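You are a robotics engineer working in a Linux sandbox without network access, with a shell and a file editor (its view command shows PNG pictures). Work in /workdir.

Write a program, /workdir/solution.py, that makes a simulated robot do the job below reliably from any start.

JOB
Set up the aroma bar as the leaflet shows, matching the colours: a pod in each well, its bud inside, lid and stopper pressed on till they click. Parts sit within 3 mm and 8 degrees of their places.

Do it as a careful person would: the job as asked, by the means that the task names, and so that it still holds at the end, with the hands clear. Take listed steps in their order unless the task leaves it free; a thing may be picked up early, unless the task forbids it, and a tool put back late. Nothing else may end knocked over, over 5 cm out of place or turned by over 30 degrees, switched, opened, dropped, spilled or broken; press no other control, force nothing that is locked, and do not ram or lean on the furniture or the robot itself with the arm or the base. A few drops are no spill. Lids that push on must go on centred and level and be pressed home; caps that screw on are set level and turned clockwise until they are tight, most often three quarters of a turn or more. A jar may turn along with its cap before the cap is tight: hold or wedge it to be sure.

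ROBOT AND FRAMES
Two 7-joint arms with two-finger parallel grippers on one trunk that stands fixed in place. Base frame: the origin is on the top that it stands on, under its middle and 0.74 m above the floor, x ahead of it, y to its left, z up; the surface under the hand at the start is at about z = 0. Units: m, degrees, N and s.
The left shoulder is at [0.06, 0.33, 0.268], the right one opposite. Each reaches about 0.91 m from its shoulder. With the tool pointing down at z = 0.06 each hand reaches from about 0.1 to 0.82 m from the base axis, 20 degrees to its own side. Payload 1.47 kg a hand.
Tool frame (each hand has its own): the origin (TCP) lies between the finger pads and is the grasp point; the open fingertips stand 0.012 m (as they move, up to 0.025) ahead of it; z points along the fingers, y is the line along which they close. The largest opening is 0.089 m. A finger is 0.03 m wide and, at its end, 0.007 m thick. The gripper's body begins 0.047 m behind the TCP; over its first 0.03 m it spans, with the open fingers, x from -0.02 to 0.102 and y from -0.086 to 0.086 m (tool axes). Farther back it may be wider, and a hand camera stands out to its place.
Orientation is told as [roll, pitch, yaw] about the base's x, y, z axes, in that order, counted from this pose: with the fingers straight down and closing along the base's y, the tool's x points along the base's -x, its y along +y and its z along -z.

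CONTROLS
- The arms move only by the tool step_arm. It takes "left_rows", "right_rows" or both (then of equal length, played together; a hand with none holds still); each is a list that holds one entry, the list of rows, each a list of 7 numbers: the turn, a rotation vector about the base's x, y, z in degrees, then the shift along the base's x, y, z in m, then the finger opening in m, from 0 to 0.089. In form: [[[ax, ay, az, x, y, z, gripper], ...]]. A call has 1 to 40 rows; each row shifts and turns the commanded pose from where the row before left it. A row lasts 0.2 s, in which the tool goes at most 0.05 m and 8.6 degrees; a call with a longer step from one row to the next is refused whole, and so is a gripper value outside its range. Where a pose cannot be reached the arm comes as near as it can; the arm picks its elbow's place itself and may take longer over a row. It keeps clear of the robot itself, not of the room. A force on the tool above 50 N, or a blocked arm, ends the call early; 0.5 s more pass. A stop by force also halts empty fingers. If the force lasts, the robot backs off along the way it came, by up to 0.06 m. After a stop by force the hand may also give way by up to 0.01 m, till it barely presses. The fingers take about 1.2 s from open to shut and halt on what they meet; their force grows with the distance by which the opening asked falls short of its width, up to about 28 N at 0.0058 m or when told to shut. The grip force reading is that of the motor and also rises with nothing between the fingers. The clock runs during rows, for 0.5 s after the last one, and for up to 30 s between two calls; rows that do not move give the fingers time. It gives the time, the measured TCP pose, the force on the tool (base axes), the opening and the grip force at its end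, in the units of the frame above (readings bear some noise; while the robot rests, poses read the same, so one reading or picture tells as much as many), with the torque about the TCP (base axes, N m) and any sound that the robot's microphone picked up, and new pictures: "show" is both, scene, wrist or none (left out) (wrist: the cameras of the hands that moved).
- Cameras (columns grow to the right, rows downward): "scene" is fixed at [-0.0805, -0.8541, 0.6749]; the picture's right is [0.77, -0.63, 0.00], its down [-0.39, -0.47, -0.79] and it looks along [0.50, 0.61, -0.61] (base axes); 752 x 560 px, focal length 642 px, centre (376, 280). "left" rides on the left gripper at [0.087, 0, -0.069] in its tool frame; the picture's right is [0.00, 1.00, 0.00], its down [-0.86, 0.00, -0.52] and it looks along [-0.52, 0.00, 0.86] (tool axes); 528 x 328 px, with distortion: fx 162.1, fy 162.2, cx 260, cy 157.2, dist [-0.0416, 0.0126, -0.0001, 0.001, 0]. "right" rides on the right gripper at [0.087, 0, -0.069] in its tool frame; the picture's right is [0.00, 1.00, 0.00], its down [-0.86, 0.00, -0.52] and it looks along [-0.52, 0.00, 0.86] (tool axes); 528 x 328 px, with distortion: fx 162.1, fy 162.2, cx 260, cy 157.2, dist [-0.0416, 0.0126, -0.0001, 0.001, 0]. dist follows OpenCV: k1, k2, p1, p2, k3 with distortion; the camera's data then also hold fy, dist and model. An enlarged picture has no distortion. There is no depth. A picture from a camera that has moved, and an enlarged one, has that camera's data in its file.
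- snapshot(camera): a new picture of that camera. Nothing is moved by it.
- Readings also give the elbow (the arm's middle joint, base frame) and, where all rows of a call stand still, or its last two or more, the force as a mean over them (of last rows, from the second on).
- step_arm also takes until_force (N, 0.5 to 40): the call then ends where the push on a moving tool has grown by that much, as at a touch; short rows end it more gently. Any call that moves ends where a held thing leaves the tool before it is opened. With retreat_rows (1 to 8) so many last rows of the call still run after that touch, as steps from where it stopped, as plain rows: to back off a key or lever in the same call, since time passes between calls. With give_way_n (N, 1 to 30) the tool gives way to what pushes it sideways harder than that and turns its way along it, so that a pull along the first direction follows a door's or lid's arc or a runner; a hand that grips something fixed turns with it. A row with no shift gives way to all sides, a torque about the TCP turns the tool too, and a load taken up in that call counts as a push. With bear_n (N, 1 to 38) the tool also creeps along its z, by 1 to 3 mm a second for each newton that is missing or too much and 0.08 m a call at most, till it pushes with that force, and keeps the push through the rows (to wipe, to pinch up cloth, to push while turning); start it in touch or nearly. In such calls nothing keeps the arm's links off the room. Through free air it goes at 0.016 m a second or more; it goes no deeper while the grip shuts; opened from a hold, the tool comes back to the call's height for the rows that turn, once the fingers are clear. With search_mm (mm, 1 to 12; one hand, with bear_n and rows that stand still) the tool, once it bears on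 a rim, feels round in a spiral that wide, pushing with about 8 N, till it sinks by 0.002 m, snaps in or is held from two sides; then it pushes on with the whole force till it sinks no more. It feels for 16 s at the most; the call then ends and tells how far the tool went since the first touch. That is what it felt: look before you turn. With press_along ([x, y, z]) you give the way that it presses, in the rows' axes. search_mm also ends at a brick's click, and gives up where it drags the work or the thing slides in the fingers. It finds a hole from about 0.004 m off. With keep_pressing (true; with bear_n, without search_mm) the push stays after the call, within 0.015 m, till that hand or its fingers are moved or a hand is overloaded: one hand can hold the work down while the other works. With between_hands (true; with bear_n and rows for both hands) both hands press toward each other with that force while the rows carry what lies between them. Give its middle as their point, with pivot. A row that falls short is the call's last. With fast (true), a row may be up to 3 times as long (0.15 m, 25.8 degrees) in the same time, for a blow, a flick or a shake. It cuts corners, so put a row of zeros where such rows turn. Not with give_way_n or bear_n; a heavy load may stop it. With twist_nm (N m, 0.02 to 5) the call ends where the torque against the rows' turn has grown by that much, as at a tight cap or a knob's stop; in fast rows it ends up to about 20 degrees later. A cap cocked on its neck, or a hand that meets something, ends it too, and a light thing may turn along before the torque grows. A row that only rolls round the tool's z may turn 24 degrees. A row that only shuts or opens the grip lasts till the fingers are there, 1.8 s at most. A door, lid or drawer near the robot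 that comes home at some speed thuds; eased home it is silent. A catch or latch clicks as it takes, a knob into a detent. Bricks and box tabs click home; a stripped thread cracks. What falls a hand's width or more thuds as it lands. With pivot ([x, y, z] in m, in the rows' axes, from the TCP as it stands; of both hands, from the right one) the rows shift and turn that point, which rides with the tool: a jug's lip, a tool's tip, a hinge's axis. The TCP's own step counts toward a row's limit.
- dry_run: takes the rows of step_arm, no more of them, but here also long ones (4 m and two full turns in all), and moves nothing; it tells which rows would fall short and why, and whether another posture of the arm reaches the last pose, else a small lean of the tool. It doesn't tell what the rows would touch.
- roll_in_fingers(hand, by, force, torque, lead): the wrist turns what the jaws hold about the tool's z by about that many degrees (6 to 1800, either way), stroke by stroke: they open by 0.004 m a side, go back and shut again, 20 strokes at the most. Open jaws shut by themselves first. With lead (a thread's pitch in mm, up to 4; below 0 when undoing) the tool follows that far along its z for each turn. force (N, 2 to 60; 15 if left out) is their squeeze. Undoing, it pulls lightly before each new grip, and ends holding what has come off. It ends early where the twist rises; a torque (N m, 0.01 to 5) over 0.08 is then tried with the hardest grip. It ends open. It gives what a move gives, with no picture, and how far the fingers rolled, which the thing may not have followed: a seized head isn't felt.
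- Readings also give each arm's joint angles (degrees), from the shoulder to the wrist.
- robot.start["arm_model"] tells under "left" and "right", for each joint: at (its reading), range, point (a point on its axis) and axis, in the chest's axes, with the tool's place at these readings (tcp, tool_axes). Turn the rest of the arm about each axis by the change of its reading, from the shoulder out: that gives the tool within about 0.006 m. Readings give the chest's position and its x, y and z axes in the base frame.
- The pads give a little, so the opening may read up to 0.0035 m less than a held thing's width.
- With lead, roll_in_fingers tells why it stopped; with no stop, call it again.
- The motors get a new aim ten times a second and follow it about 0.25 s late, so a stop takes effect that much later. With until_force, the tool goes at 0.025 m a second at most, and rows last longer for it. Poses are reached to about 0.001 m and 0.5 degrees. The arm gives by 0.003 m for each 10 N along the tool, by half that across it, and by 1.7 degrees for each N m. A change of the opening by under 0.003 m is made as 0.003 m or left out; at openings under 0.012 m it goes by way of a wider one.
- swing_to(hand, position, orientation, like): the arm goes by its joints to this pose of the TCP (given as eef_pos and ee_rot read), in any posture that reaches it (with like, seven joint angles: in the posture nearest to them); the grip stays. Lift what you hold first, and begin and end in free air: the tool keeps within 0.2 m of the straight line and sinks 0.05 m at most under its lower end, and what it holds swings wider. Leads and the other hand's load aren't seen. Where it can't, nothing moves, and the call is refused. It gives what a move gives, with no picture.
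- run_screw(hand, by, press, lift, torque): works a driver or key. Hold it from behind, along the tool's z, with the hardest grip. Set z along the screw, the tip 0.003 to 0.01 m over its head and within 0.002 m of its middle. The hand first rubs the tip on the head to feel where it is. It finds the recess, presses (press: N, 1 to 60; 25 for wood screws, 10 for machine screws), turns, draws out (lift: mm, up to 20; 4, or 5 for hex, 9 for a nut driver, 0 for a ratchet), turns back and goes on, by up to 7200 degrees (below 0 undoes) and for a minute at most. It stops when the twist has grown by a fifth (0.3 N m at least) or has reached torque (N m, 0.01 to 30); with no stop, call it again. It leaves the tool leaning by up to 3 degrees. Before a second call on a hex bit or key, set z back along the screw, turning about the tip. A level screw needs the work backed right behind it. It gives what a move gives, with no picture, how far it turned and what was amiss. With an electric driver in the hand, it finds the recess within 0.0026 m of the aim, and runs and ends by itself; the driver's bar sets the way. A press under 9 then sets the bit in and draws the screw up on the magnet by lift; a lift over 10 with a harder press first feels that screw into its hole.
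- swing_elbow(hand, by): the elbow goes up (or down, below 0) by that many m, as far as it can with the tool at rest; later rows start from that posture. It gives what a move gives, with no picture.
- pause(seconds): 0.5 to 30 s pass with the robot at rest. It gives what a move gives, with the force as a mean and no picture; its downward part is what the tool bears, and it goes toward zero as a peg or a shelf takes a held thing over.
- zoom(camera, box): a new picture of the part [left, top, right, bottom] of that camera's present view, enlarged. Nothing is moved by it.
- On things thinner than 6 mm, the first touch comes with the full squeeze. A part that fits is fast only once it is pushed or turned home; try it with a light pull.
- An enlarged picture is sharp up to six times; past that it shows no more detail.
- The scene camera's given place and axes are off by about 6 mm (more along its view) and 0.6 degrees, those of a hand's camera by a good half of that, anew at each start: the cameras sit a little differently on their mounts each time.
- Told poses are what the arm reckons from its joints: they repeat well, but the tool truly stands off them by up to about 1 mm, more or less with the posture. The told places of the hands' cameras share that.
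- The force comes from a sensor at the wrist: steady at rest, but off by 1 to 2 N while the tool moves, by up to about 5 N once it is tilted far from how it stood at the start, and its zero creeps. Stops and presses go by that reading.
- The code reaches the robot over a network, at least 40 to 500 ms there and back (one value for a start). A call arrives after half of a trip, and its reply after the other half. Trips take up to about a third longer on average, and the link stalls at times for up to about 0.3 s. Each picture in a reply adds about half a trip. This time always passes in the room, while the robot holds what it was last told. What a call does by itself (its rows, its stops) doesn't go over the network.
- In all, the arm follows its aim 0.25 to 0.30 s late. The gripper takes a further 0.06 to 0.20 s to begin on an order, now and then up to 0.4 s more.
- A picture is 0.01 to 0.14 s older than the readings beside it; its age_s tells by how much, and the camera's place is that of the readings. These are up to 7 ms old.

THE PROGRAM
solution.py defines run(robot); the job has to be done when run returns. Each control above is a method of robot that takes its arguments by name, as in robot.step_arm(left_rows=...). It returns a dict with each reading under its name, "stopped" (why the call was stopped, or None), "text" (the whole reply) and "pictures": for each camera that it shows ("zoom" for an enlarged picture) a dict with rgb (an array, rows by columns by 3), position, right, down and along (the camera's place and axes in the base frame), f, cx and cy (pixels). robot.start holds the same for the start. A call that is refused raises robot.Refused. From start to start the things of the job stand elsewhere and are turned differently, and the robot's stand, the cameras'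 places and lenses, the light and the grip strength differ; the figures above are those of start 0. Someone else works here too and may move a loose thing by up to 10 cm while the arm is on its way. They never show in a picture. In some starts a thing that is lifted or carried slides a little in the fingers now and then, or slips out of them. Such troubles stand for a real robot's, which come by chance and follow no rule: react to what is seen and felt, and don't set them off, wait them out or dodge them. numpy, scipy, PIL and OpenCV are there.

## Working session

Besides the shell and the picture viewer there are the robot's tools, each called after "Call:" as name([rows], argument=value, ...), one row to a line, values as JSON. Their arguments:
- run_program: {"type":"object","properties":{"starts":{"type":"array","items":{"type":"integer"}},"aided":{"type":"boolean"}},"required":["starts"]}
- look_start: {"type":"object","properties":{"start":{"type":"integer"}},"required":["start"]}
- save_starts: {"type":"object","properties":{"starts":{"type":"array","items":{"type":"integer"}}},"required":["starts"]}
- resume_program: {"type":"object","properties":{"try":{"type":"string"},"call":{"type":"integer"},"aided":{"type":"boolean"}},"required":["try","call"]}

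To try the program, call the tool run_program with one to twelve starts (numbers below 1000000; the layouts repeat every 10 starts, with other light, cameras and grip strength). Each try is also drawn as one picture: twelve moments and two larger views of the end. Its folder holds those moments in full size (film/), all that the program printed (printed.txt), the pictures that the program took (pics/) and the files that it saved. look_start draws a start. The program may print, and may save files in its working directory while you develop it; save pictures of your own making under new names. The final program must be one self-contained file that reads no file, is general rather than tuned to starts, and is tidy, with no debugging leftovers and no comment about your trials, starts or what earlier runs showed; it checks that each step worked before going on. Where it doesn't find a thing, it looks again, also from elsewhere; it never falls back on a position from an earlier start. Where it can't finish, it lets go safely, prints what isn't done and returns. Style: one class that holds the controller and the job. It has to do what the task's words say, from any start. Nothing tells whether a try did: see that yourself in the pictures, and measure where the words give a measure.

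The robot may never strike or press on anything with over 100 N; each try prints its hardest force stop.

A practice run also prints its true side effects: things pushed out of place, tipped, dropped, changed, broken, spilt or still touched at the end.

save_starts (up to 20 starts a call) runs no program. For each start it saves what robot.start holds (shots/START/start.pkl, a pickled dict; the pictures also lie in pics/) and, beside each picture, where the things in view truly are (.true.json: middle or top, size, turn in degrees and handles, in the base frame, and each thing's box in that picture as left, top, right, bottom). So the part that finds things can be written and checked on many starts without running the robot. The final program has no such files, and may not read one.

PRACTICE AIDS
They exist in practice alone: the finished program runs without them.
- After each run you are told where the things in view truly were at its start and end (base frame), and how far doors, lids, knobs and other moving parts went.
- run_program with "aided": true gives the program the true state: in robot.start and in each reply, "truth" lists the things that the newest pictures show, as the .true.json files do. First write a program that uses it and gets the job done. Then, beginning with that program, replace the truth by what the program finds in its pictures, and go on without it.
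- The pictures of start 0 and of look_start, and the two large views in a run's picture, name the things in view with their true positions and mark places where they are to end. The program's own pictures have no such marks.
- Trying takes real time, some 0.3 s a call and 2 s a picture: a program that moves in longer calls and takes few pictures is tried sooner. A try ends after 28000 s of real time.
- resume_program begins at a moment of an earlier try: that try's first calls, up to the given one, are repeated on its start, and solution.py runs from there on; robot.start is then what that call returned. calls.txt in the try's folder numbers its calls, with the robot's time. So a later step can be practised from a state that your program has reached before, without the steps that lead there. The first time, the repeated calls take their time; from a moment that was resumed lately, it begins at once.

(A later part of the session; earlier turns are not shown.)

```bash
cd /workdir && sed -n 1250,1500p core.py; cat dbg.py
```

```text
        arrived = np.linalg.norm(self.reading("eef_pos") - target) < 0.003
        if arrived and part.kind == "bud":
            self.close_gently()
        elif arrived:
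            self.set_opening(2 * part.shape.radius - 0.012)
        if not (arrived and self.holds(part) and self.reading("width") < 2 * part.shape.radius + 0.005):
            self.shunned[self.hand].append(move.joints)
            self.set_opening(move.opening)
            self.shift(hover, 0.015)
            raise RuntimeError("the fingers did not close on it properly" if arrived else "the fingers met something")
        tcp, frame = self.tool_pose(self.hand)
        self.held, self.clicked, part.missed_at = move.grip, False, []
        self.held.centre = frame.T @ (part.pose.centre - tcp) * [1, 0, 1]
        self.shift(hover, 0.015)

    def close_gently(self):
        """Closes on a bud until it is just held, since a firm grip would crush it.

        The gripper makes no change under 3 mm, so each small step starts from a wider opening.
        """
        for opening in np.arange(0.0205, 0.007, -0.0006):
            self.set_opening(opening)
            if self.reading("grip_force") > 1.8:
                return
            self.set_opening(opening + 0.0035)

    def has_slid(self):
        """Looks at the held part; if it has slid or turned in the fingers, allows for that."""
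        held, part, (tcp, frame) = self.held, self.held.part, self.tool_pose(self.hand)
        centre, axis = tcp + frame @ held.centre, frame @ held.axis
        views = [self.look(centre, max(part.shape.radius, part.shape.half) + 0.018)]
        seen = max((self.match(part, views, centre - sunk * UP, self.turn(frame[:, 1], swung) @ axis,
                               (0.001, 0.001, 0.003, 4, 4, 0))
                    for sunk, swung in product((0, 0.007), (0, -18, 18))), key=lambda pose: pose.score)
        held.seen = Record(centre=frame.T @ (seen.centre - tcp), axis=frame.T @ seen.axis, score=seen.score)
        sideways = np.linalg.norm(np.cross(seen.centre - centre, self.unit(centre - views[0].place)))
        change = max(1.2 * sideways, part.shape.radius * np.linalg.norm(seen.axis - axis))
        if seen.score < 0.45 or change < (0.0035 if part.kind == "bud" else 0.0017):
            return False
        wanted = self.tilt_of(held.frame @ held.axis)
        held.centre, held.axis = frame.T @ (seen.centre - tcp) * [1, 0, 1], self.unit(frame.T @ seen.axis * [1, 0, 1])
        axis = held.frame @ held.axis
        held.frame = self.turn(self.frame_of(axis)[:, 1], wanted - self.tilt_of(axis)) @ held.frame
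        return True

    def lower(self, target):
        """Lowers the held part to a target or a little beyond, until it meets what is under it."""
        above = target + 0.013 * UP
        if not self.shift(above, until_force=5):
            self.shift(above + (above - self.reading("eef_pos")) * [1, 1, 0])
            stride = 0.001 if self.held.part.kind == "bud" else 0.002
            self.shift(self.aim[self.hand] - 0.02 * UP, stride, until_force=3.5)

    def push(self, force, rest):
        """Pushes down in small steps, giving way sideways, until a click or until the force is reached."""
        start = self.reading("eef_pos")
        for _ in range(16):
            load = self.reading("wrist_force") - rest
            if self.clicked or load[2] > force - 1 or self.reading("eef_pos")[2] < start[2] - 0.014:
                break
            step = np.append(np.clip(load[:2] * 0.00012, -0.001, 0.001), -min(0.003, (force - load[2]) * 0.0004))
            if self.shift(self.aim[self.hand] + step):
                break
        self.shift(self.reading("eef_pos"))

    def let_go(self):
        """Opens the fingers a little and lifts them clear."""
        part, (tcp, frame) = self.held.part, self.tool_pose(self.hand)
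        part.pose = Record(centre=tcp + frame @ self.held.centre, axis=frame @ self.held.axis)
        self.held = None
        self.set_opening(2 * part.shape.radius + 0.012)
        self.rise(0.04)

    def set_on_table(self, spots):
        """Sets the held part down on the first of these spots that the hand can reach."""
        for _ in range(3):
            height = self.rest_height(self.held.part, self.held.frame @ self.held.axis)
            puts = (self.put_choice(self.hand, self.held, np.append(spot[:2], height)) for spot in spots)
            put = next(filter(None, puts), None)
            if not put:
                raise RuntimeError("no free place can be reached")
            self.travel(*put.poses[0])
            if not self.has_slid():
                break
        self.lower(put.poses[1][0] - 0.004 * UP)
        self.let_go()

    def carry_to_seat(self, part):
        """Carries the held part over its place, aiming by fresh looks at plinth and part; gives the TCP's target."""
        for _ in range(5):
            yaws, extra = YAWS, 0.0
            if part.kind == "bud":
                yaws = YAWS + self.flats["plinth"][2] - self.heading_of(self.held.frame @ self.held.axis)
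                extra = 5.0 * (YAWS % 180 > 0)
            put = self.put_choice(self.hand, self.held, self.release_point(part), None, yaws, extra)
            if not put:
                raise RuntimeError("its place cannot be reached with this grip")
            hover, frame = put.poses[0]
            self.travel(hover, frame)
            if not (self.track_plinth() or self.has_slid()):
                target = self.release_point(part) - self.tool_pose(self.hand)[1] @ self.held.centre
                self.shift(np.append(target[:2], hover[2]))
                return target
        raise RuntimeError("it does not stay put in the fingers")

    def set_in_place(self, part):
        """Sets the held part into its place, feeling round for that if it does not go in."""
        for offset in np.vstack([np.zeros((2, 3)), self.rings([(0.0015, 0), (0.003, 0)], 4)]):
            target = self.carry_to_seat(part) + offset
            rest = self.reading("wrist_force")
            if part.kind == "bud":
                self.shift(target, 0.002, until_force=3.5)
            else:
                self.lower(target)
                self.push(7, rest)
            if self.reading("eef_pos")[2] < target[2] + 0.0037:
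                return self.let_go()
        raise RuntimeError("it does not go in")

    def empty_hand(self):
        """After a mishap, sets down whatever is still held: on a free place, else where the hand is."""
        with suppress(*self.troubles):
            if self.held:
                self.set_on_table(self.free_spots(self.held.part, [self.hand]))
        with suppress(*self.troubles):
            if self.held:
                self.shift(self.aim[self.hand] * [1, 1, 0], until_force=4)
                self.let_go()

    def press_home(self, part):
        """Presses on a lid or stopper with the fingertips until it clicks."""
        opening = 0.02 if part.kind == "lid" else 0.0
        top = self.seat_of(part).centre + part.shape.half * UP
        choices = []
        for pitch in (0, 10, -10, 20, -20, 30, -30):
            frames = self.tool_frame(YAWS, pitch)
            tcps = top - frames @ [-np.sign(pitch) * FINGER_HALF_WIDTH, 0, self.tip_length(opening)]
            stages = [(self.lifted(tcps, frames, self.hand_balls(opening), 0.02), frames, opening, part),
                      (tcps + 0.004 * UP, frames, opening, part)]
            choices.append(self.best_choice(self.hand, stages, extra=abs(pitch) / 8))
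        choice = self.cheapest(choices)
        if not choice:
            raise RuntimeError("it cannot be reached for pressing")
        self.set_opening(opening)
        self.travel(*choice.poses[0])
        self.last_look(part, self.seat_of(part))
        rest = self.reading("wrist_force")
        self.shift(choice.poses[1][0] - 0.008 * UP, 0.003, until_force=4)
        self.push(42, rest)
        self.rise(0.02)

    def bring(self, part):
        """Takes a part to its place, or first to a free spot to turn it or to get a better hold."""
        if part.kind == "bud" and self.is_near_seat(part):
            self.take(part, self.plan_out_of_pod(part))
            self.set_on_table(self.free_spots(part, [self.hand]))
        elif move := self.plan_to_seat(part):
            self.take(part, move)
            self.set_in_place(part)
        else:
            move = self.plan_to_table(part)
            self.take(part, move)
            self.set_on_table([move.goal])

    # ---------------------------------------------------------------- the job

    def install(self, part):
        """Looks at a part and does what it needs, until it is seen in its place and has clicked if it should."""
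        self.clicked, presses, mishaps = False, 0, 0
        for _ in range(16):
            try:
                if not (self.clicked and part.kind in CLICKING or self.locate(part)):
                    self.bring(part)
                elif self.clicked or part.kind not in CLICKING:
                    part.placed = True
                    return
                elif presses < 3:
                    self.press_home(part)
                    presses += 1
                else:
                    print(f"The {part.name} does not click.")
                    return
            except self.troubles as trouble:
                print(f"The {part.name}: {trouble}.")
                self.empty_hand()
                mishaps += 1
                if mishaps == 8:
                    return
                if mishaps % 3 == 0 and part.pose:
                    self.survey()

    def prepare(self):
        """Lifts both hands above everything and moves the right one out of the way."""
        for self.hand in HANDS:
            self.shift(np.append(self.aim[self.hand][:2], HIGH), 0.04)
        tcp, frame = self.outward_pose(70, 0.42)
        self.swing(tcp, frame, self.postures(self.hand, tcp[None], frame[None])[0][0])
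        self.hand = "left"

    def run(self):
        try:
            self.prepare()
            self.survey()
            for index, part in enumerate(self.parts):
                if all(earlier.placed for earlier in self.parts[:index] if earlier.colour == part.colour):
                    self.install(part)
        except self.troubles as trouble:
            print(f"Giving up: {trouble}.")
        with suppress(*self.troubles):
            self.park()
        missing = [part.name for part in self.parts if not part.placed]
        print(f"Not done: {', '.join(missing)}." if missing else "The aroma bar is set up.")


def run(robot):
    AromaBar(robot).run()


import time, pickle
TRUE={'pod':'aroma pod','bud':'sample bud','lid':'pod lid','stopper':'pod stopper','plinth':'aroma plinth','dish':'sample dish','block':'stopper block','leaflet':'leaflet'}
LOG=open('log.txt','w')
def log(*a): print_(*a,file=LOG,flush=True)
print_=print
def print(*a,**k):
    print_('PRINT',*a,file=LOG,flush=True)
    if str(a[0]).startswith(('Not done','The aroma')): print_(*a)
def mm(v): return np.round(np.asarray(v)*1000,1).tolist()
class Spy:
    def __init__(s,r): s._r=r;s.start=r.start;s.Refused=r.Refused;s.truth=r.start.get('truth') or [];s.n=0;s.t=0;s.pics=[]
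    def __getattr__(s,name):
        def f(**k):
            try: r=getattr(s._r,name)(**k)
            except s._r.Refused as x:
                log('REFUSED',name,k,x);raise
            s.n+=1;s.t=r.get('clock',s.t)
            if r.get('truth'): s.truth=r['truth']
            if r.get('heard'): log(f'  [{s.n}] heard',r['heard'],[r[h+'_wrist_force'] for h in HANDS])
            if r['stopped'] and 'as was asked' not in r['stopped']: log(f'  [{s.n}] STOP',r['stopped'][:100],[(r[h+'_eef_pos'],r[h+'_width'],r[h+'_grip_force']) for h in HANDS])
            if 'out of reach' in r['text']: log(f'  [{s.n}] SHORT',[l for l in r['text'].split('\n') if 'out of reach' in l])
            if name=='zoom':
                p=dict(r['pictures']['zoom']);p['rgb']=cv2.imencode('.png',p['rgb'])[1]
                s.pics.append(dict(n=s.n,hand=k['camera'],pic=p,truth=r.get('truth'),tag=list(s.tags),mount=s.job.mount_error[k['camera']].copy(),flats=dict(s.job.flats),tool=s.job.tool_pose(k['camera']),held=s.job.held and (s.job.held.centre,s.job.held.axis)))
            return r
        return f
def tag(fn):
    def g(s,*a,**k):
        s.robot.tags.append(fn.__name__+(':'+a[0].name if a and hasattr(a[0],'name') else ''))
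        try: return fn(s,*a,**k)
        finally: s.robot.tags.pop()
    return g
class Dbg(AromaBar):
    def tr(s,kind,c):
        t=[x for x in s.robot.truth if x['name']==TRUE[kind]]
        return min(t,key=lambda x:np.linalg.norm(np.array(x['centre'])[:2]-c[:2])) if t else None
    def cmp(s,part,p):
        if not p: return 'None'
        t=s.tr(part.kind,p.centre)
        return f"{mm(p.centre)} tilt {s.tilt_of(p.axis):.0f} hd {s.heading_of(p.axis):.0f} sc {getattr(p,'score',0):.2f}"+(f" | err {mm(p.centre-t['centre'])} true tilt {t['tilt']} yaw {t['yaw']}" if t else '')
    def L(s,*a): log(f'[{s.robot.n} {s.robot.t:.0f}s]',*a)
    @tag
    def survey(s,*a,**k):
        t=time.process_time();super().survey(*a,**k);s.L('survey cpu %.1f'%(time.process_time()-t),{k:np.round(v,3).tolist() for k,v in s.flats.items()},np.round(s.clutter,2).tolist())
        for p in s.parts:
            if not p.placed: log('    sv',p.name,s.cmp(p,p.pose))
    @tag
    def calibrate(s):
        if s.hand in s.calibrated: return
        super().calibrate();m=s.mount_error[s.hand];s.L('calib',s.hand,mm(m[:3]),np.degrees(m[3:]).round(2))
    def fit_plinth(s,*a,**k):
        p,sh=super().fit_plinth(*a,**k);t=s.tr('plinth',p);s.L('  plinth',mm(p[:2]),round(p[2],2),sh.round(2),t and (t['centre'],t['yaw']));return p,sh
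    @tag
    def track_plinth(s,*a,**k): return super().track_plinth(*a,**k)
    @tag
    def locate(s,p,*a,**k):
        r=super().locate(p,*a,**k);s.L('locate',p.name,s.cmp(p,p.pose));return r
    def find_part(s,p,v,*a,**k):
        r=super().find_part(p,v,*a,**k)
        if len(v)<5 and (not r or r.score<0.6 or len(v)<2): s.L('  find',p.name,len(v),s.cmp(p,r))
        return r
    @tag
    def take(s,p,m):
        s.L('  take',m.hand,'cost %.1f'%m.cost,'tilt %.0f -> %.0f'%(s.tilt_of(-m.poses[0][1][:,2]),s.tilt_of(-m.grip.frame[:,2])),'spot',mm(m.grip.centre),'goal',mm(getattr(m,'goal',0)),m.joints.round().tolist())
        super().take(p,m);s.L('  held',mm(s.held.centre),s.inhand(),'cmd',s.opening[s.hand],s.reading('width'),s.reading('grip_force'))
    def inhand(s):
        tcp,fr=s.tool_pose(s.hand);t=s.tr(s.held.part.kind,tcp)
        return t and ('true',mm(fr.T@(t['centre']-tcp)),t['tilt'])
    @tag
    def has_slid(s):
        c=s.held.centre;r=super().has_slid();q=getattr(s.held,'seen',s.held)
        s.L('  grip','SLID' if r else '',s.held.part.name,'was',mm(c),'seen',mm(q.centre),q.axis.round(2),round(getattr(q,'score',0),2),s.inhand(),s.reading('width'),s.reading('grip_force'))
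        return r
    @tag
    def last_look(s,*a): return super().last_look(*a)
    def match(s,*a,**k):
        s.lastmatch=super().match(*a,**k);return s.lastmatch
    def lower(s,t,*a,**k):
        super().lower(t,*a,**k);s.L('  lower',mm(s.reading('eef_pos')-t))
    def push(s,*a,**k):
        z=s.reading('eef_pos');r=super().push(*a,**k);s.L('  push',a[0],mm(s.reading('eef_pos')-z),'z',s.reading('eef_pos')[2],s.clicked);return r
    def is_seated(s,p,*a,**k):
        r=super().is_seated(p,*a,**k);q=s.lastmatch;c=s.seat_of(p).centre
        s.L('  seated',p.name,bool(r),mm(q.centre-c),s.cmp(p,q))
        return r
    def bud_top(s,p,v):
        p.dbg=None;r=super().bud_top(p,v);c=s.seat_of(p).centre;t=s.tr('bud',c)
        s.L('  budtop',p.name,r is not None and mm(r-c*[1,1,0]),p.dbg,t and (mm(t['centre']-c),t['tilt'],t['foot_top_z']));return r
    def empty_hand(s):
        s.nbad=getattr(s,'nbad',0)+1
        if s.nbad>s.maxbad or s.robot.n>1500: raise SystemError('too many troubles')
        super().empty_hand()
    maxbad=5
    @tag
    def install(s,p):
        t=time.process_time();r=super().install(p);s.L('INSTALLED' if p.placed else 'FAILED',p.name,'cpu %.1f'%(time.process_time()-t));return r
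def run(robot):
    for h in HANDS:
        if h not in robot.start.setdefault('pictures',{}): robot.start['pictures'][h]=robot.snapshot(camera=h)['pictures'][h]
    spy=Spy(robot);spy.tags=[];job=spy.job=JOB(spy)
    try: job.run()
    except Exception as x:
        import traceback;log(traceback.format_exc());print_('ABORT',repr(x)[:100])
    finally:
        pickle.dump(spy.pics,open('pics.pkl','wb'))
JOB=Dbg
```

```bash
cd /workdir && cat core.py dbg.py > solution.py && python3 -c "import ast;ast.parse(open('solution.py').read())" && nproc && free -g
```

```text
2
               total        used        free      shared  buff/cache   available
Mem:               3           0           3           0           0           3
Swap:              0           0           0
```

Call:
run_program(starts=[50,51,52,53,54,55,56,57,58,59], aided=true)

```text
start 50: the program ran to its end; ended at 947 s after 708 calls; force stops 0; side effects: none; picture: runs/027_start50/film.png
truly, at the start (base frame, m): aroma plinth middle [0.259, -0.128, 0.014], turned -50.0 degrees; aroma pod middle [0.189, 0.075, 0.024], turned -90.0 degrees; sample bud middle [0.463, -0.154, 0.014], turned -7.0 degrees; aroma pod middle [0.579, 0.163, 0.024], turned 42.0 degrees; sample bud middle [0.457, -0.04, 0.014], turned 5.0 degrees; aroma pod middle [0.483, 0.161, 0.024], turned 82.0 degrees; sample bud middle [0.46, -0.097, 0.014], turned 17.0 degrees; pod lid middle [0.259, -0.542, 0.007], turned 14.0 degrees; pod stopper middle [0.28, -0.424, 0.011], turned 68.0 degrees; pod lid middle [0.322, -0.348, 0.007], turned 71.0 degrees; pod stopper middle [0.483, -0.553, 0.011], turned 145.0 degrees; pod lid middle [0.449, -0.453, 0.007], turned -104.0 degrees; pod stopper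 middle [0.446, -0.234, 0.011], turned 177.0 degrees; stopper block middle [0.455, -0.315, 0.008], turned -90.0 degrees; sample dish middle [0.459, -0.097, 0.006], turned -87.0 degrees; leaflet middle [0.641, -0.158, 0.133], turned -93.0 degrees
truly, at the end (base frame, m): aroma plinth middle [0.259, -0.127, 0.014], turned -50.0 degrees; aroma pod middle [0.208, -0.046, 0.042], turned -119.0 degrees; sample bud middle [0.209, -0.047, 0.044], turned -47.0 degrees; aroma pod middle [0.269, -0.119, 0.042], turned 131.0 degrees; sample bud middle [0.265, -0.125, 0.044], turned -36.0 degrees; aroma pod middle [0.33, -0.194, 0.042], turned -7.0 degrees; sample bud middle [0.333, -0.195, 0.043], turned -63.0 degrees; pod stopper middle [0.208, -0.046, 0.078], turned 98.0 degrees; pod lid middle [0.269, -0.119, 0.067], turned 87.0 degrees; pod stopper middle [0.269, -0.119, 0.078], turned -79.0 degrees; pod lid middle [0.33, -0.194, 0.067], turned -89.0 degrees; pod stopper middle [0.329, -0.192, 0.081], turned 168.0 degrees; scrap tray middle [0.4, 0.81, 0.011], turned -90.0 degrees
ABORT SystemError('too many troubles')

start 51: the program ran to its end; ended at 601 s after 464 calls; force stops 0; side effects: none; picture: runs/027_start51/film.png
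truly, at the start (base frame, m): aroma plinth middle [0.269, 0.285, 0.014], turned 42.0 degrees; aroma pod middle [0.729, 0.257, 0.024], turned -127.0 degrees; sample bud middle [0.444, 0.147, 0.014], turned -55.0 degrees; aroma pod middle [0.665, 0.399, 0.024], turned -102.0 degrees; sample bud middle [0.525, 0.227, 0.014], turned -43.0 degrees; aroma pod middle [0.438, 0.281, 0.024], turned -45.0 degrees; sample bud middle [0.485, 0.187, 0.014], turned -31.0 degrees; pod lid middle [0.194, 0.043, 0.007], turned -59.0 degrees; pod stopper middle [0.328, 0.127, 0.011], turned 152.0 degrees; pod lid middle [0.069, -0.116, 0.007], turned 71.0 degrees; pod stopper middle [0.122, 0.141, 0.011], turned 10.0 degrees; pod lid middle [0.193, -0.167, 0.007], turned 165.0 degrees; pod stopper middle [0.235, 0.107, 0.011], turned 66.0 degrees; leaflet middle [0.563, 0.004, 0.133], turned -136.0 degrees; stopper block middle [0.311, 0.021, 0.008], turned -135.0 degrees; sample dish middle [0.484, 0.187, 0.006], turned -135.0 degrees
truly, at the end (base frame, m): aroma plinth middle [0.269, 0.285, 0.014], turned 42.0 degrees; aroma pod middle [0.191, 0.229, 0.042], turned 113.0 degrees; sample bud middle [0.187, 0.227, 0.044], turned 151.0 degrees; aroma pod middle [0.262, 0.293, 0.042], turned -177.0 degrees; sample bud middle [0.26, 0.295, 0.044], turned -11.0 degrees; aroma pod middle [0.332, 0.358, 0.042], turned -90.0 degrees; sample bud middle [0.331, 0.354, 0.044], turned 14.0 degrees; pod lid middle [0.191, 0.229, 0.067], turned -133.0 degrees; pod stopper middle [0.191, 0.229, 0.078], turned -148.0 degrees; pod lid middle [0.262, 0.293, 0.067], turned 70.0 degrees; pod stopper middle [0.262, 0.293, 0.078], turned 11.0 degrees; pod lid middle [0.332, 0.358, 0.067], turned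 -45.0 degrees; pod stopper middle [0.332, 0.358, 0.078], turned 96.0 degrees
The aroma bar is set up.

start 52: the program ran to its end; ended at 1011 s after 723 calls; force stops 0; side effects: none; picture: runs/027_start52/film.png
truly, at the start (base frame, m): aroma plinth middle [0.284, -0.254, 0.014], turned 102.0 degrees; aroma pod middle [0.092, -0.146, 0.024], turned -145.0 degrees; sample bud middle [0.421, -0.075, 0.014], turned 42.0 degrees; aroma pod middle [0.293, 0.17, 0.024], turned -67.0 degrees; sample bud middle [0.331, -0.004, 0.014], turned 54.0 degrees; sample bud middle [0.376, -0.04, 0.014], turned 66.0 degrees; pod lid middle [0.666, -0.517, 0.007], turned 82.0 degrees; pod stopper middle [0.466, -0.382, 0.011], turned -137.0 degrees; pod lid middle [0.594, -0.357, 0.007], turned 140.0 degrees; pod stopper middle [0.551, -0.286, 0.011], turned 112.0 degrees; pod lid middle [0.779, -0.249, 0.007], turned 17.0 degrees; pod stopper middle [0.607, -0.165, 0.011], turned 2.0 degrees; leaflet middle [0.601, 0.033, 0.133], turned -45.0 degrees; stopper block middle [0.545, -0.184, 0.008], turned -45.0 degrees; sample dish middle [0.376, -0.04, 0.006], turned -38.0 degrees
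truly, at the end (base frame, m): aroma plinth middle [0.284, -0.254, 0.014], turned 102.0 degrees; aroma pod middle [0.294, -0.349, 0.042], turned 125.0 degrees; sample bud middle [0.293, -0.35, 0.044], turned -72.0 degrees; aroma pod middle [0.274, -0.256, 0.042], turned 174.0 degrees; sample bud middle [0.273, -0.252, 0.044], turned 153.0 degrees; aroma pod middle [0.253, -0.162, 0.042], turned 37.0 degrees; sample bud middle [0.257, -0.162, 0.044], turned 87.0 degrees; pod lid middle [0.294, -0.349, 0.067], turned 21.0 degrees; pod stopper middle [0.294, -0.349, 0.078], turned 150.0 degrees; pod lid middle [0.274, -0.256, 0.067], turned -146.0 degrees; pod stopper middle [0.274, -0.256, 0.078], turned 157.0 degrees; pod lid middle [0.253, -0.162, 0.067], turned -43.0 degrees; pod stopper middle [0.253, -0.162, 0.078], turned 77.0 degrees
The aroma bar is set up.

start 53: the program ran to its end; ended at 1173 s after 698 calls; force stops 0; side effects: none; picture: runs/027_start53/film.png
truly, at the start (base frame, m): aroma plinth middle [0.248, -0.205, 0.014], turned 75.0 degrees; aroma pod middle [0.189, -0.001, 0.024], turned 105.0 degrees; sample bud middle [0.378, -0.021, 0.014], turned 31.0 degrees; aroma pod middle [0.09, 0.105, 0.024], turned 149.0 degrees; sample bud middle [0.304, 0.065, 0.014], turned 43.0 degrees; aroma pod middle [0.336, 0.215, 0.024], turned -77.0 degrees; sample bud middle [0.341, 0.022, 0.014], turned 55.0 degrees; pod lid middle [0.566, -0.501, 0.007], turned -120.0 degrees; pod stopper middle [0.757, -0.366, 0.011], turned 103.0 degrees; pod lid middle [0.766, -0.186, 0.007], turned -140.0 degrees; pod stopper middle [0.431, -0.077, 0.011], turned 165.0 degrees; pod lid middle [0.416, -0.366, 0.007], turned -153.0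 degrees; pod stopper middle [0.564, -0.401, 0.011], turned 29.0 degrees; leaflet middle [0.593, 0.042, 0.133], turned -45.0 degrees; sample dish middle [0.34, 0.021, 0.006], turned -49.0 degrees; stopper block middle [0.545, -0.184, 0.008], turned -45.0 degrees
truly, at the end (base frame, m): aroma plinth middle [0.248, -0.205, 0.014], turned 75.0 degrees; aroma pod middle [0.212, -0.294, 0.042], turned 14.0 degrees; sample bud middle [0.209, -0.295, 0.044], turned 49.0 degrees; aroma pod middle [0.236, -0.201, 0.042], turned 123.0 degrees; sample bud middle [0.237, -0.197, 0.044], turned 61.0 degrees; aroma pod middle [0.262, -0.11, 0.042], turned -121.0 degrees; sample bud middle [0.257, -0.111, 0.044], turned 92.0 degrees; pod lid middle [0.212, -0.294, 0.067], turned 166.0 degrees; pod stopper middle [0.757, -0.366, 0.011], turned 103.0 degrees; pod lid middle [0.766, -0.186, 0.007], turned -140.0 degrees; pod stopper middle [0.431, -0.077, 0.011], turned 165.0 degrees; pod lid middle [0.416, -0.366, 0.007], turned -153.0 degrees; pod stopper middle [0.564, -0.401, 0.011], turned 29.0 degrees; vape box middle [0.007, 0.658, 0.011], turned -11.0 degrees
ABORT SystemError('too many troubles')

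start 54: the program ran to its end; ended at 568 s after 386 calls; force stops 0; side effects: none; picture: runs/027_start54/film.png
truly, at the start (base frame, m): aroma plinth middle [0.307, -0.314, 0.014], turned 28.0 degrees; aroma pod middle [0.194, -0.02, 0.024], turned 56.0 degrees; sample bud middle [0.404, -0.075, 0.014], turned 28.0 degrees; aroma pod middle [0.188, -0.194, 0.024], turned 175.0 degrees; sample bud middle [0.333, 0.015, 0.014], turned 40.0 degrees; aroma pod middle [0.28, 0.126, 0.024], turned -60.0 degrees; sample bud middle [0.369, -0.03, 0.014], turned 52.0 degrees; pod lid middle [0.72, -0.304, 0.007], turned -152.0 degrees; pod stopper middle [0.461, -0.192, 0.011], turned -30.0 degrees; pod lid middle [0.492, -0.369, 0.007], turned -45.0 degrees; pod stopper middle [0.522, -0.248, 0.011], turned -173.0 degrees; pod lid middle [0.627, -0.387, 0.007], turned -24.0 degrees; pod stopper middle [0.562, -0.358, 0.011], turned -73.0 degrees; leaflet middle [0.596, 0.024, 0.133], turned -49.0 degrees; sample dish middle [0.368, -0.03, 0.006], turned -52.0 degrees; stopper block middle [0.545, -0.184, 0.008], turned -45.0 degrees
truly, at the end (base frame, m): aroma plinth middle [0.307, -0.314, 0.014], turned 28.0 degrees; aroma pod middle [0.218, -0.349, 0.042], turned -63.0 degrees; sample bud middle [0.226, -0.344, 0.053], turned 27.0 degrees; aroma pod middle [0.302, -0.304, 0.042], turned 175.0 degrees; sample bud middle [0.333, 0.015, 0.014], turned 40.0 degrees; aroma pod middle [0.385, -0.26, 0.042], turned -90.0 degrees; sample bud middle [0.369, -0.03, 0.014], turned 52.0 degrees; pod lid middle [0.72, -0.304, 0.007], turned -152.0 degrees; pod stopper middle [0.461, -0.192, 0.011], turned -30.0 degrees; pod lid middle [0.492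, -0.369, 0.007], turned -45.0 degrees; pod stopper middle [0.522, -0.248, 0.011], turned -173.0 degrees; pod lid middle [0.627, -0.387, 0.007], turned -24.0 degrees; pod stopper middle [0.562, -0.358, 0.011], turned -73.0 degrees; flower tin middle [0.254, 0.41, 0.023], turned -80.0 degrees; flower tin middle [0.339, 0.354, 0.023], turned -73.0 degrees; vape box middle [0.007, 0.658, 0.011], turned -11.0 degrees
ABORT SystemError('too many troubles')

start 55: the program ran to its end; ended at 715 s after 480 calls; force stops 0; side effects: aroma bud purple broken; picture: runs/027_start55/film.png
truly, at the start (base frame, m): aroma plinth middle [0.295, 0.126, 0.014], turned -139.0 degrees; aroma pod middle [0.482, 0.363, 0.024], turned -97.0 degrees; sample bud middle [0.426, 0.03, 0.014], turned -53.0 degrees; aroma pod middle [0.703, 0.239, 0.024], turned -129.0 degrees; sample bud middle [0.503, 0.114, 0.014], turned -41.0 degrees; aroma pod middle [0.593, 0.247, 0.024], turned -38.0 degrees; sample bud middle [0.465, 0.072, 0.014], turned -29.0 degrees; pod lid middle [-0.01, -0.111, 0.007], turned 158.0 degrees; pod stopper middle [0.166, 0.144, 0.011], turned -117.0 degrees; pod lid middle [0.151, -0.107, 0.007], turned 44.0 degrees; pod stopper middle [0.178, -0.022, 0.011], turned -157.0 degrees; pod lid middle [0.225, -0.214, 0.007], turned -40.0 degrees; pod stopper middle [0.168, -0.181, 0.011], turned 72.0 degrees; leaflet middle [0.575, -0.057, 0.133], turned -133.0 degrees; stopper block middle [0.311, -0.049, 0.008], turned -135.0 degrees; sample dish middle [0.464, 0.072, 0.006], turned -133.0 degrees
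truly, at the end (base frame, m): aroma plinth middle [0.295, 0.126, 0.014], turned -139.0 degrees; aroma pod middle [0.375, 0.178, 0.042], turned -111.0 degrees; sample bud middle [0.375, 0.177, 0.044], turned 27.0 degrees; aroma pod middle [0.303, 0.117, 0.042], turned -85.0 degrees; sample bud middle [0.302, 0.115, 0.044], turned -140.0 degrees; aroma pod middle [0.231, 0.055, 0.042], turned -37.0 degrees; sample bud middle [0.234, 0.055, 0.044], turned -141.0 degrees; pod lid middle [-0.01, -0.111, 0.007], turned 158.0 degrees; pod stopper middle [0.166, 0.144, 0.011], turned -117.0 degrees; pod lid middle [0.151, -0.107, 0.007], turned 44.0 degrees; pod stopper middle [0.178, -0.022, 0.011], turned -157.0 degrees; pod lid middle [0.225, -0.214, 0.007], turned -40.0 degrees; pod stopper middle [0.168, -0.181, 0.011], turned 72.0 degrees; stopper block middle [0.311, -0.049, 0.008], turned -135.0 degrees; flower tin middle [0.233, -0.445, 0.023], turned -103.0 degrees
ABORT SystemError('too many troubles')

start 56: the program ran to its end; ended at 1152 s after 894 calls; force stops 0; side effects: aroma stopper purple is still touched; picture: runs/027_start56/film.png
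truly, at the start (base frame, m): aroma plinth middle [0.334, -0.322, 0.014], turned 100.0 degrees; aroma pod middle [0.076, -0.086, 0.024], turned 78.0 degrees; sample bud middle [0.362, -0.036, 0.014], turned 47.0 degrees; aroma pod middle [0.217, 0.134, 0.024], turned -174.0 degrees; sample bud middle [0.267, 0.027, 0.014], turned 59.0 degrees; aroma pod middle [0.208, -0.137, 0.024], turned -71.0 degrees; sample bud middle [0.314, -0.005, 0.014], turned 71.0 degrees; pod lid middle [0.613, -0.447, 0.007], turned 33.0 degrees; pod stopper middle [0.475, -0.457, 0.011], turned 41.0 degrees; pod lid middle [0.753, -0.338, 0.007], turned -113.0 degrees; pod stopper middle [0.468, -0.068, 0.011], turned -2.0 degrees; pod lid middle [0.648, -0.247, 0.007], turned 42.0 degrees; pod stopper middle [0.531, -0.249, 0.011], turned 35.0 degrees; leaflet middle [0.6, 0.029, 0.133], turned -47.0 degrees; sample dish middle [0.314, -0.005, 0.006], turned -33.0 degrees; stopper block middle [0.545, -0.184, 0.008], turned -45.0 degrees
truly, at the end (base frame, m): aroma plinth middle [0.334, -0.322, 0.014], turned 100.0 degrees; aroma pod middle [0.339, -0.418, 0.042], turned 17.0 degrees; sample bud middle [0.34, -0.418, 0.044], turned -82.0 degrees; aroma pod middle [0.324, -0.324, 0.042], turned 168.0 degrees; sample bud middle [0.324, -0.321, 0.044], turned -102.0 degrees; aroma pod middle [0.307, -0.231, 0.042], turned -71.0 degrees; sample bud middle [0.307, -0.233, 0.044], turned 114.0 degrees; pod lid middle [0.339, -0.418, 0.067], turned -27.0 degrees; pod stopper middle [0.339, -0.418, 0.078], turned 71.0 degrees; pod lid middle [0.324, -0.324, 0.067], turned -175.0 degrees; pod stopper middle [0.324, -0.324, 0.078], turned -173.0 degrees; pod lid middle [0.307, -0.231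, 0.067], turned 117.0 degrees; pod stopper middle [0.307, -0.231, 0.123], turned 67.0 degrees; sample dish middle [0.314, -0.005, 0.006], turned -33.0 degrees; stopper block middle [0.545, -0.184, 0.008], turned -45.0 degrees; leaflet middle [0.6, 0.029, 0.133], turned -47.0 degrees
ABORT SystemError('too many troubles')

start 57: the program ran to its end; ended at 628 s after 456 calls; force stops 0; side effects: none; picture: runs/027_start57/film.png
truly, at the start (base frame, m): aroma plinth middle [0.349, 0.359, 0.014], turned 51.0 degrees; aroma pod middle [0.683, 0.385, 0.024], turned -48.0 degrees; sample bud middle [0.397, 0.141, 0.014], turned -52.0 degrees; aroma pod middle [0.505, 0.329, 0.024], turned -147.0 degrees; sample bud middle [0.474, 0.225, 0.014], turned -40.0 degrees; aroma pod middle [0.567, 0.507, 0.024], turned -54.0 degrees; sample bud middle [0.436, 0.183, 0.014], turned -28.0 degrees; pod lid middle [0.091, 0.114, 0.007], turned -177.0 degrees; pod stopper middle [0.386, 0.04, 0.011], turned -125.0 degrees; pod lid middle [0.24, -0.155, 0.007], turned 44.0 degrees; pod stopper middle [0.243, 0.175, 0.011], turned 131.0 degrees; pod lid middle [0.354, -0.094, 0.007], turned -96.0 degrees; pod stopper middle [0.394, 0.255, 0.011], turned -81.0 degrees; leaflet middle [0.593, 0.062, 0.133], turned -133.0 degrees; stopper block middle [0.311, 0.021, 0.008], turned -135.0 degrees; sample dish middle [0.435, 0.184, 0.006], turned -132.0 degrees
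truly, at the end (base frame, m): aroma plinth middle [0.349, 0.359, 0.014], turned 51.0 degrees; aroma pod middle [0.281, 0.292, 0.042], turned -140.0 degrees; sample bud middle [0.284, 0.295, 0.044], turned 96.0 degrees; aroma pod middle [0.341, 0.366, 0.042], turned -162.0 degrees; sample bud middle [0.334, 0.37, 0.044], turned -127.0 degrees; aroma pod middle [0.401, 0.44, 0.042], turned -85.0 degrees; sample bud middle [0.4, 0.441, 0.044], turned 39.0 degrees; pod lid middle [0.281, 0.292, 0.067], turned -102.0 degrees; pod stopper middle [0.281, 0.292, 0.078], turned 11.0 degrees; pod lid middle [0.341, 0.366, 0.067], turned 104.0 degrees; pod stopper middle [0.341, 0.366, 0.078], turned 131.0 degrees; pod lid middle [0.401, 0.44, 0.067], turned 39.0 degrees; pod stopper middle [0.401, 0.44, 0.078], turned -21.0 degrees
The aroma bar is set up.

start 58: the program ran to its end; ended at 308 s after 184 calls; force stops 0; side effects: none; picture: runs/027_start58/film.png
truly, at the start (base frame, m): aroma plinth middle [0.253, -0.114, 0.014], turned -54.0 degrees; aroma pod middle [0.092, 0.038, 0.024], turned -36.0 degrees; sample bud middle [0.317, 0.035, 0.014], turned 33.0 degrees; aroma pod middle [0.331, 0.277, 0.024], turned 97.0 degrees; sample bud middle [0.239, 0.118, 0.014], turned 45.0 degrees; aroma pod middle [0.098, 0.199, 0.024], turned 148.0 degrees; sample bud middle [0.278, 0.076, 0.014], turned 57.0 degrees; pod lid middle [0.535, -0.396, 0.007], turned 159.0 degrees; pod stopper middle [0.409, -0.012, 0.011], turned 71.0 degrees; pod lid middle [0.43, -0.252, 0.007], turned -35.0 degrees; pod stopper middle [0.498, -0.299, 0.011], turned -12.0 degrees; pod lid middle [0.604, -0.283, 0.007], turned 139.0 degrees; pod stopper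 middle [0.328, -0.393, 0.011], turned 162.0 degrees; leaflet middle [0.534, 0.062, 0.133], turned -43.0 degrees; sample dish middle [0.277, 0.076, 0.006], turned -47.0 degrees; stopper block middle [0.474, -0.113, 0.008], turned -45.0 degrees
truly, at the end (base frame, m): aroma plinth middle [0.253, -0.114, 0.014], turned -54.0 degrees; aroma pod middle [0.206, -0.031, 0.042], turned -66.0 degrees; sample bud middle [0.317, 0.035, 0.014], turned 33.0 degrees; aroma pod middle [0.262, -0.107, 0.042], turned 37.0 degrees; sample bud middle [0.239, 0.118, 0.014], turned 45.0 degrees; aroma pod middle [0.098, 0.199, 0.024], turned 148.0 degrees; sample bud middle [0.278, 0.076, 0.014], turned 57.0 degrees; pod lid middle [0.535, -0.396, 0.007], turned 159.0 degrees; pod stopper middle [0.409, -0.012, 0.011], turned 71.0 degrees; pod lid middle [0.43, -0.252, 0.007], turned -35.0 degrees; pod stopper middle [0.498, -0.299, 0.011], turned -12.0 degrees; pod lid middle [0.604, -0.283, 0.007], turned 139.0 degrees; pod stopper middle [0.328, -0.393, 0.011], turned 162.0 degrees; sample dish middle [0.277, 0.076, 0.006], turned -47.0 degrees; flower tin middle [0.269, 0.424, 0.023], turned -73.0 degrees; flower tin middle [0.184, 0.481, 0.023], turned -80.0 degrees
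ABORT SystemError('too many troubles')

start 59: the program ran to its end; ended at 1019 s after 673 calls; force stops 0; side effects: none; picture: runs/027_start59/film.png
truly, at the start (base frame, m): aroma plinth middle [0.348, -0.217, 0.014], turned -34.0 degrees; aroma pod middle [0.123, -0.058, 0.024], turned -156.0 degrees; sample bud middle [0.443, -0.096, 0.014], turned 26.0 degrees; aroma pod middle [0.305, 0.099, 0.024], turned -133.0 degrees; sample bud middle [0.375, -0.004, 0.014], turned 38.0 degrees; aroma pod middle [0.188, 0.042, 0.024], turned -47.0 degrees; sample bud middle [0.409, -0.05, 0.014], turned 50.0 degrees; pod lid middle [0.74, -0.398, 0.007], turned -9.0 degrees; pod stopper middle [0.515, -0.404, 0.011], turned 151.0 degrees; pod lid middle [0.538, -0.318, 0.007], turned -45.0 degrees; pod stopper middle [0.446, -0.411, 0.011], turned -101.0 degrees; pod lid middle [0.638, -0.335, 0.007], turned -159.0 degrees; pod stopper middle [0.499, -0.207, 0.011], turned 160.0 degrees; leaflet middle [0.583, 0.052, 0.133], turned -47.0 degrees; sample dish middle [0.409, -0.05, 0.006], turned -54.0 degrees; stopper block middle [0.545, -0.184, 0.008], turned -45.0 degrees
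truly, at the end (base frame, m): aroma plinth middle [0.348, -0.217, 0.014], turned -34.0 degrees; aroma pod middle [0.277, -0.153, 0.042], turned 175.0 degrees; sample bud middle [0.278, -0.154, 0.044], turned -23.0 degrees; aroma pod middle [0.355, -0.207, 0.042], turned 152.0 degrees; sample bud middle [0.356, -0.209, 0.044], turned -29.0 degrees; aroma pod middle [0.434, -0.261, 0.042], turned -139.0 degrees; sample bud middle [0.435, -0.265, 0.044], turned -15.0 degrees; pod lid middle [0.277, -0.153, 0.067], turned 63.0 degrees; pod stopper middle [0.277, -0.153, 0.078], turned -151.0 degrees; pod lid middle [0.355, -0.207, 0.067], turned -16.0 degrees; pod stopper middle [0.355, -0.207, 0.078], turned -140.0 degrees; pod lid middle [0.434, -0.261, 0.067], turned -129.0 degrees; pod stopper middle [0.434, -0.261, 0.078], turned 145.0 degrees; vape box middle [0.007, 0.658, 0.011], turned -11.0 degrees
The aroma bar is set up.
```

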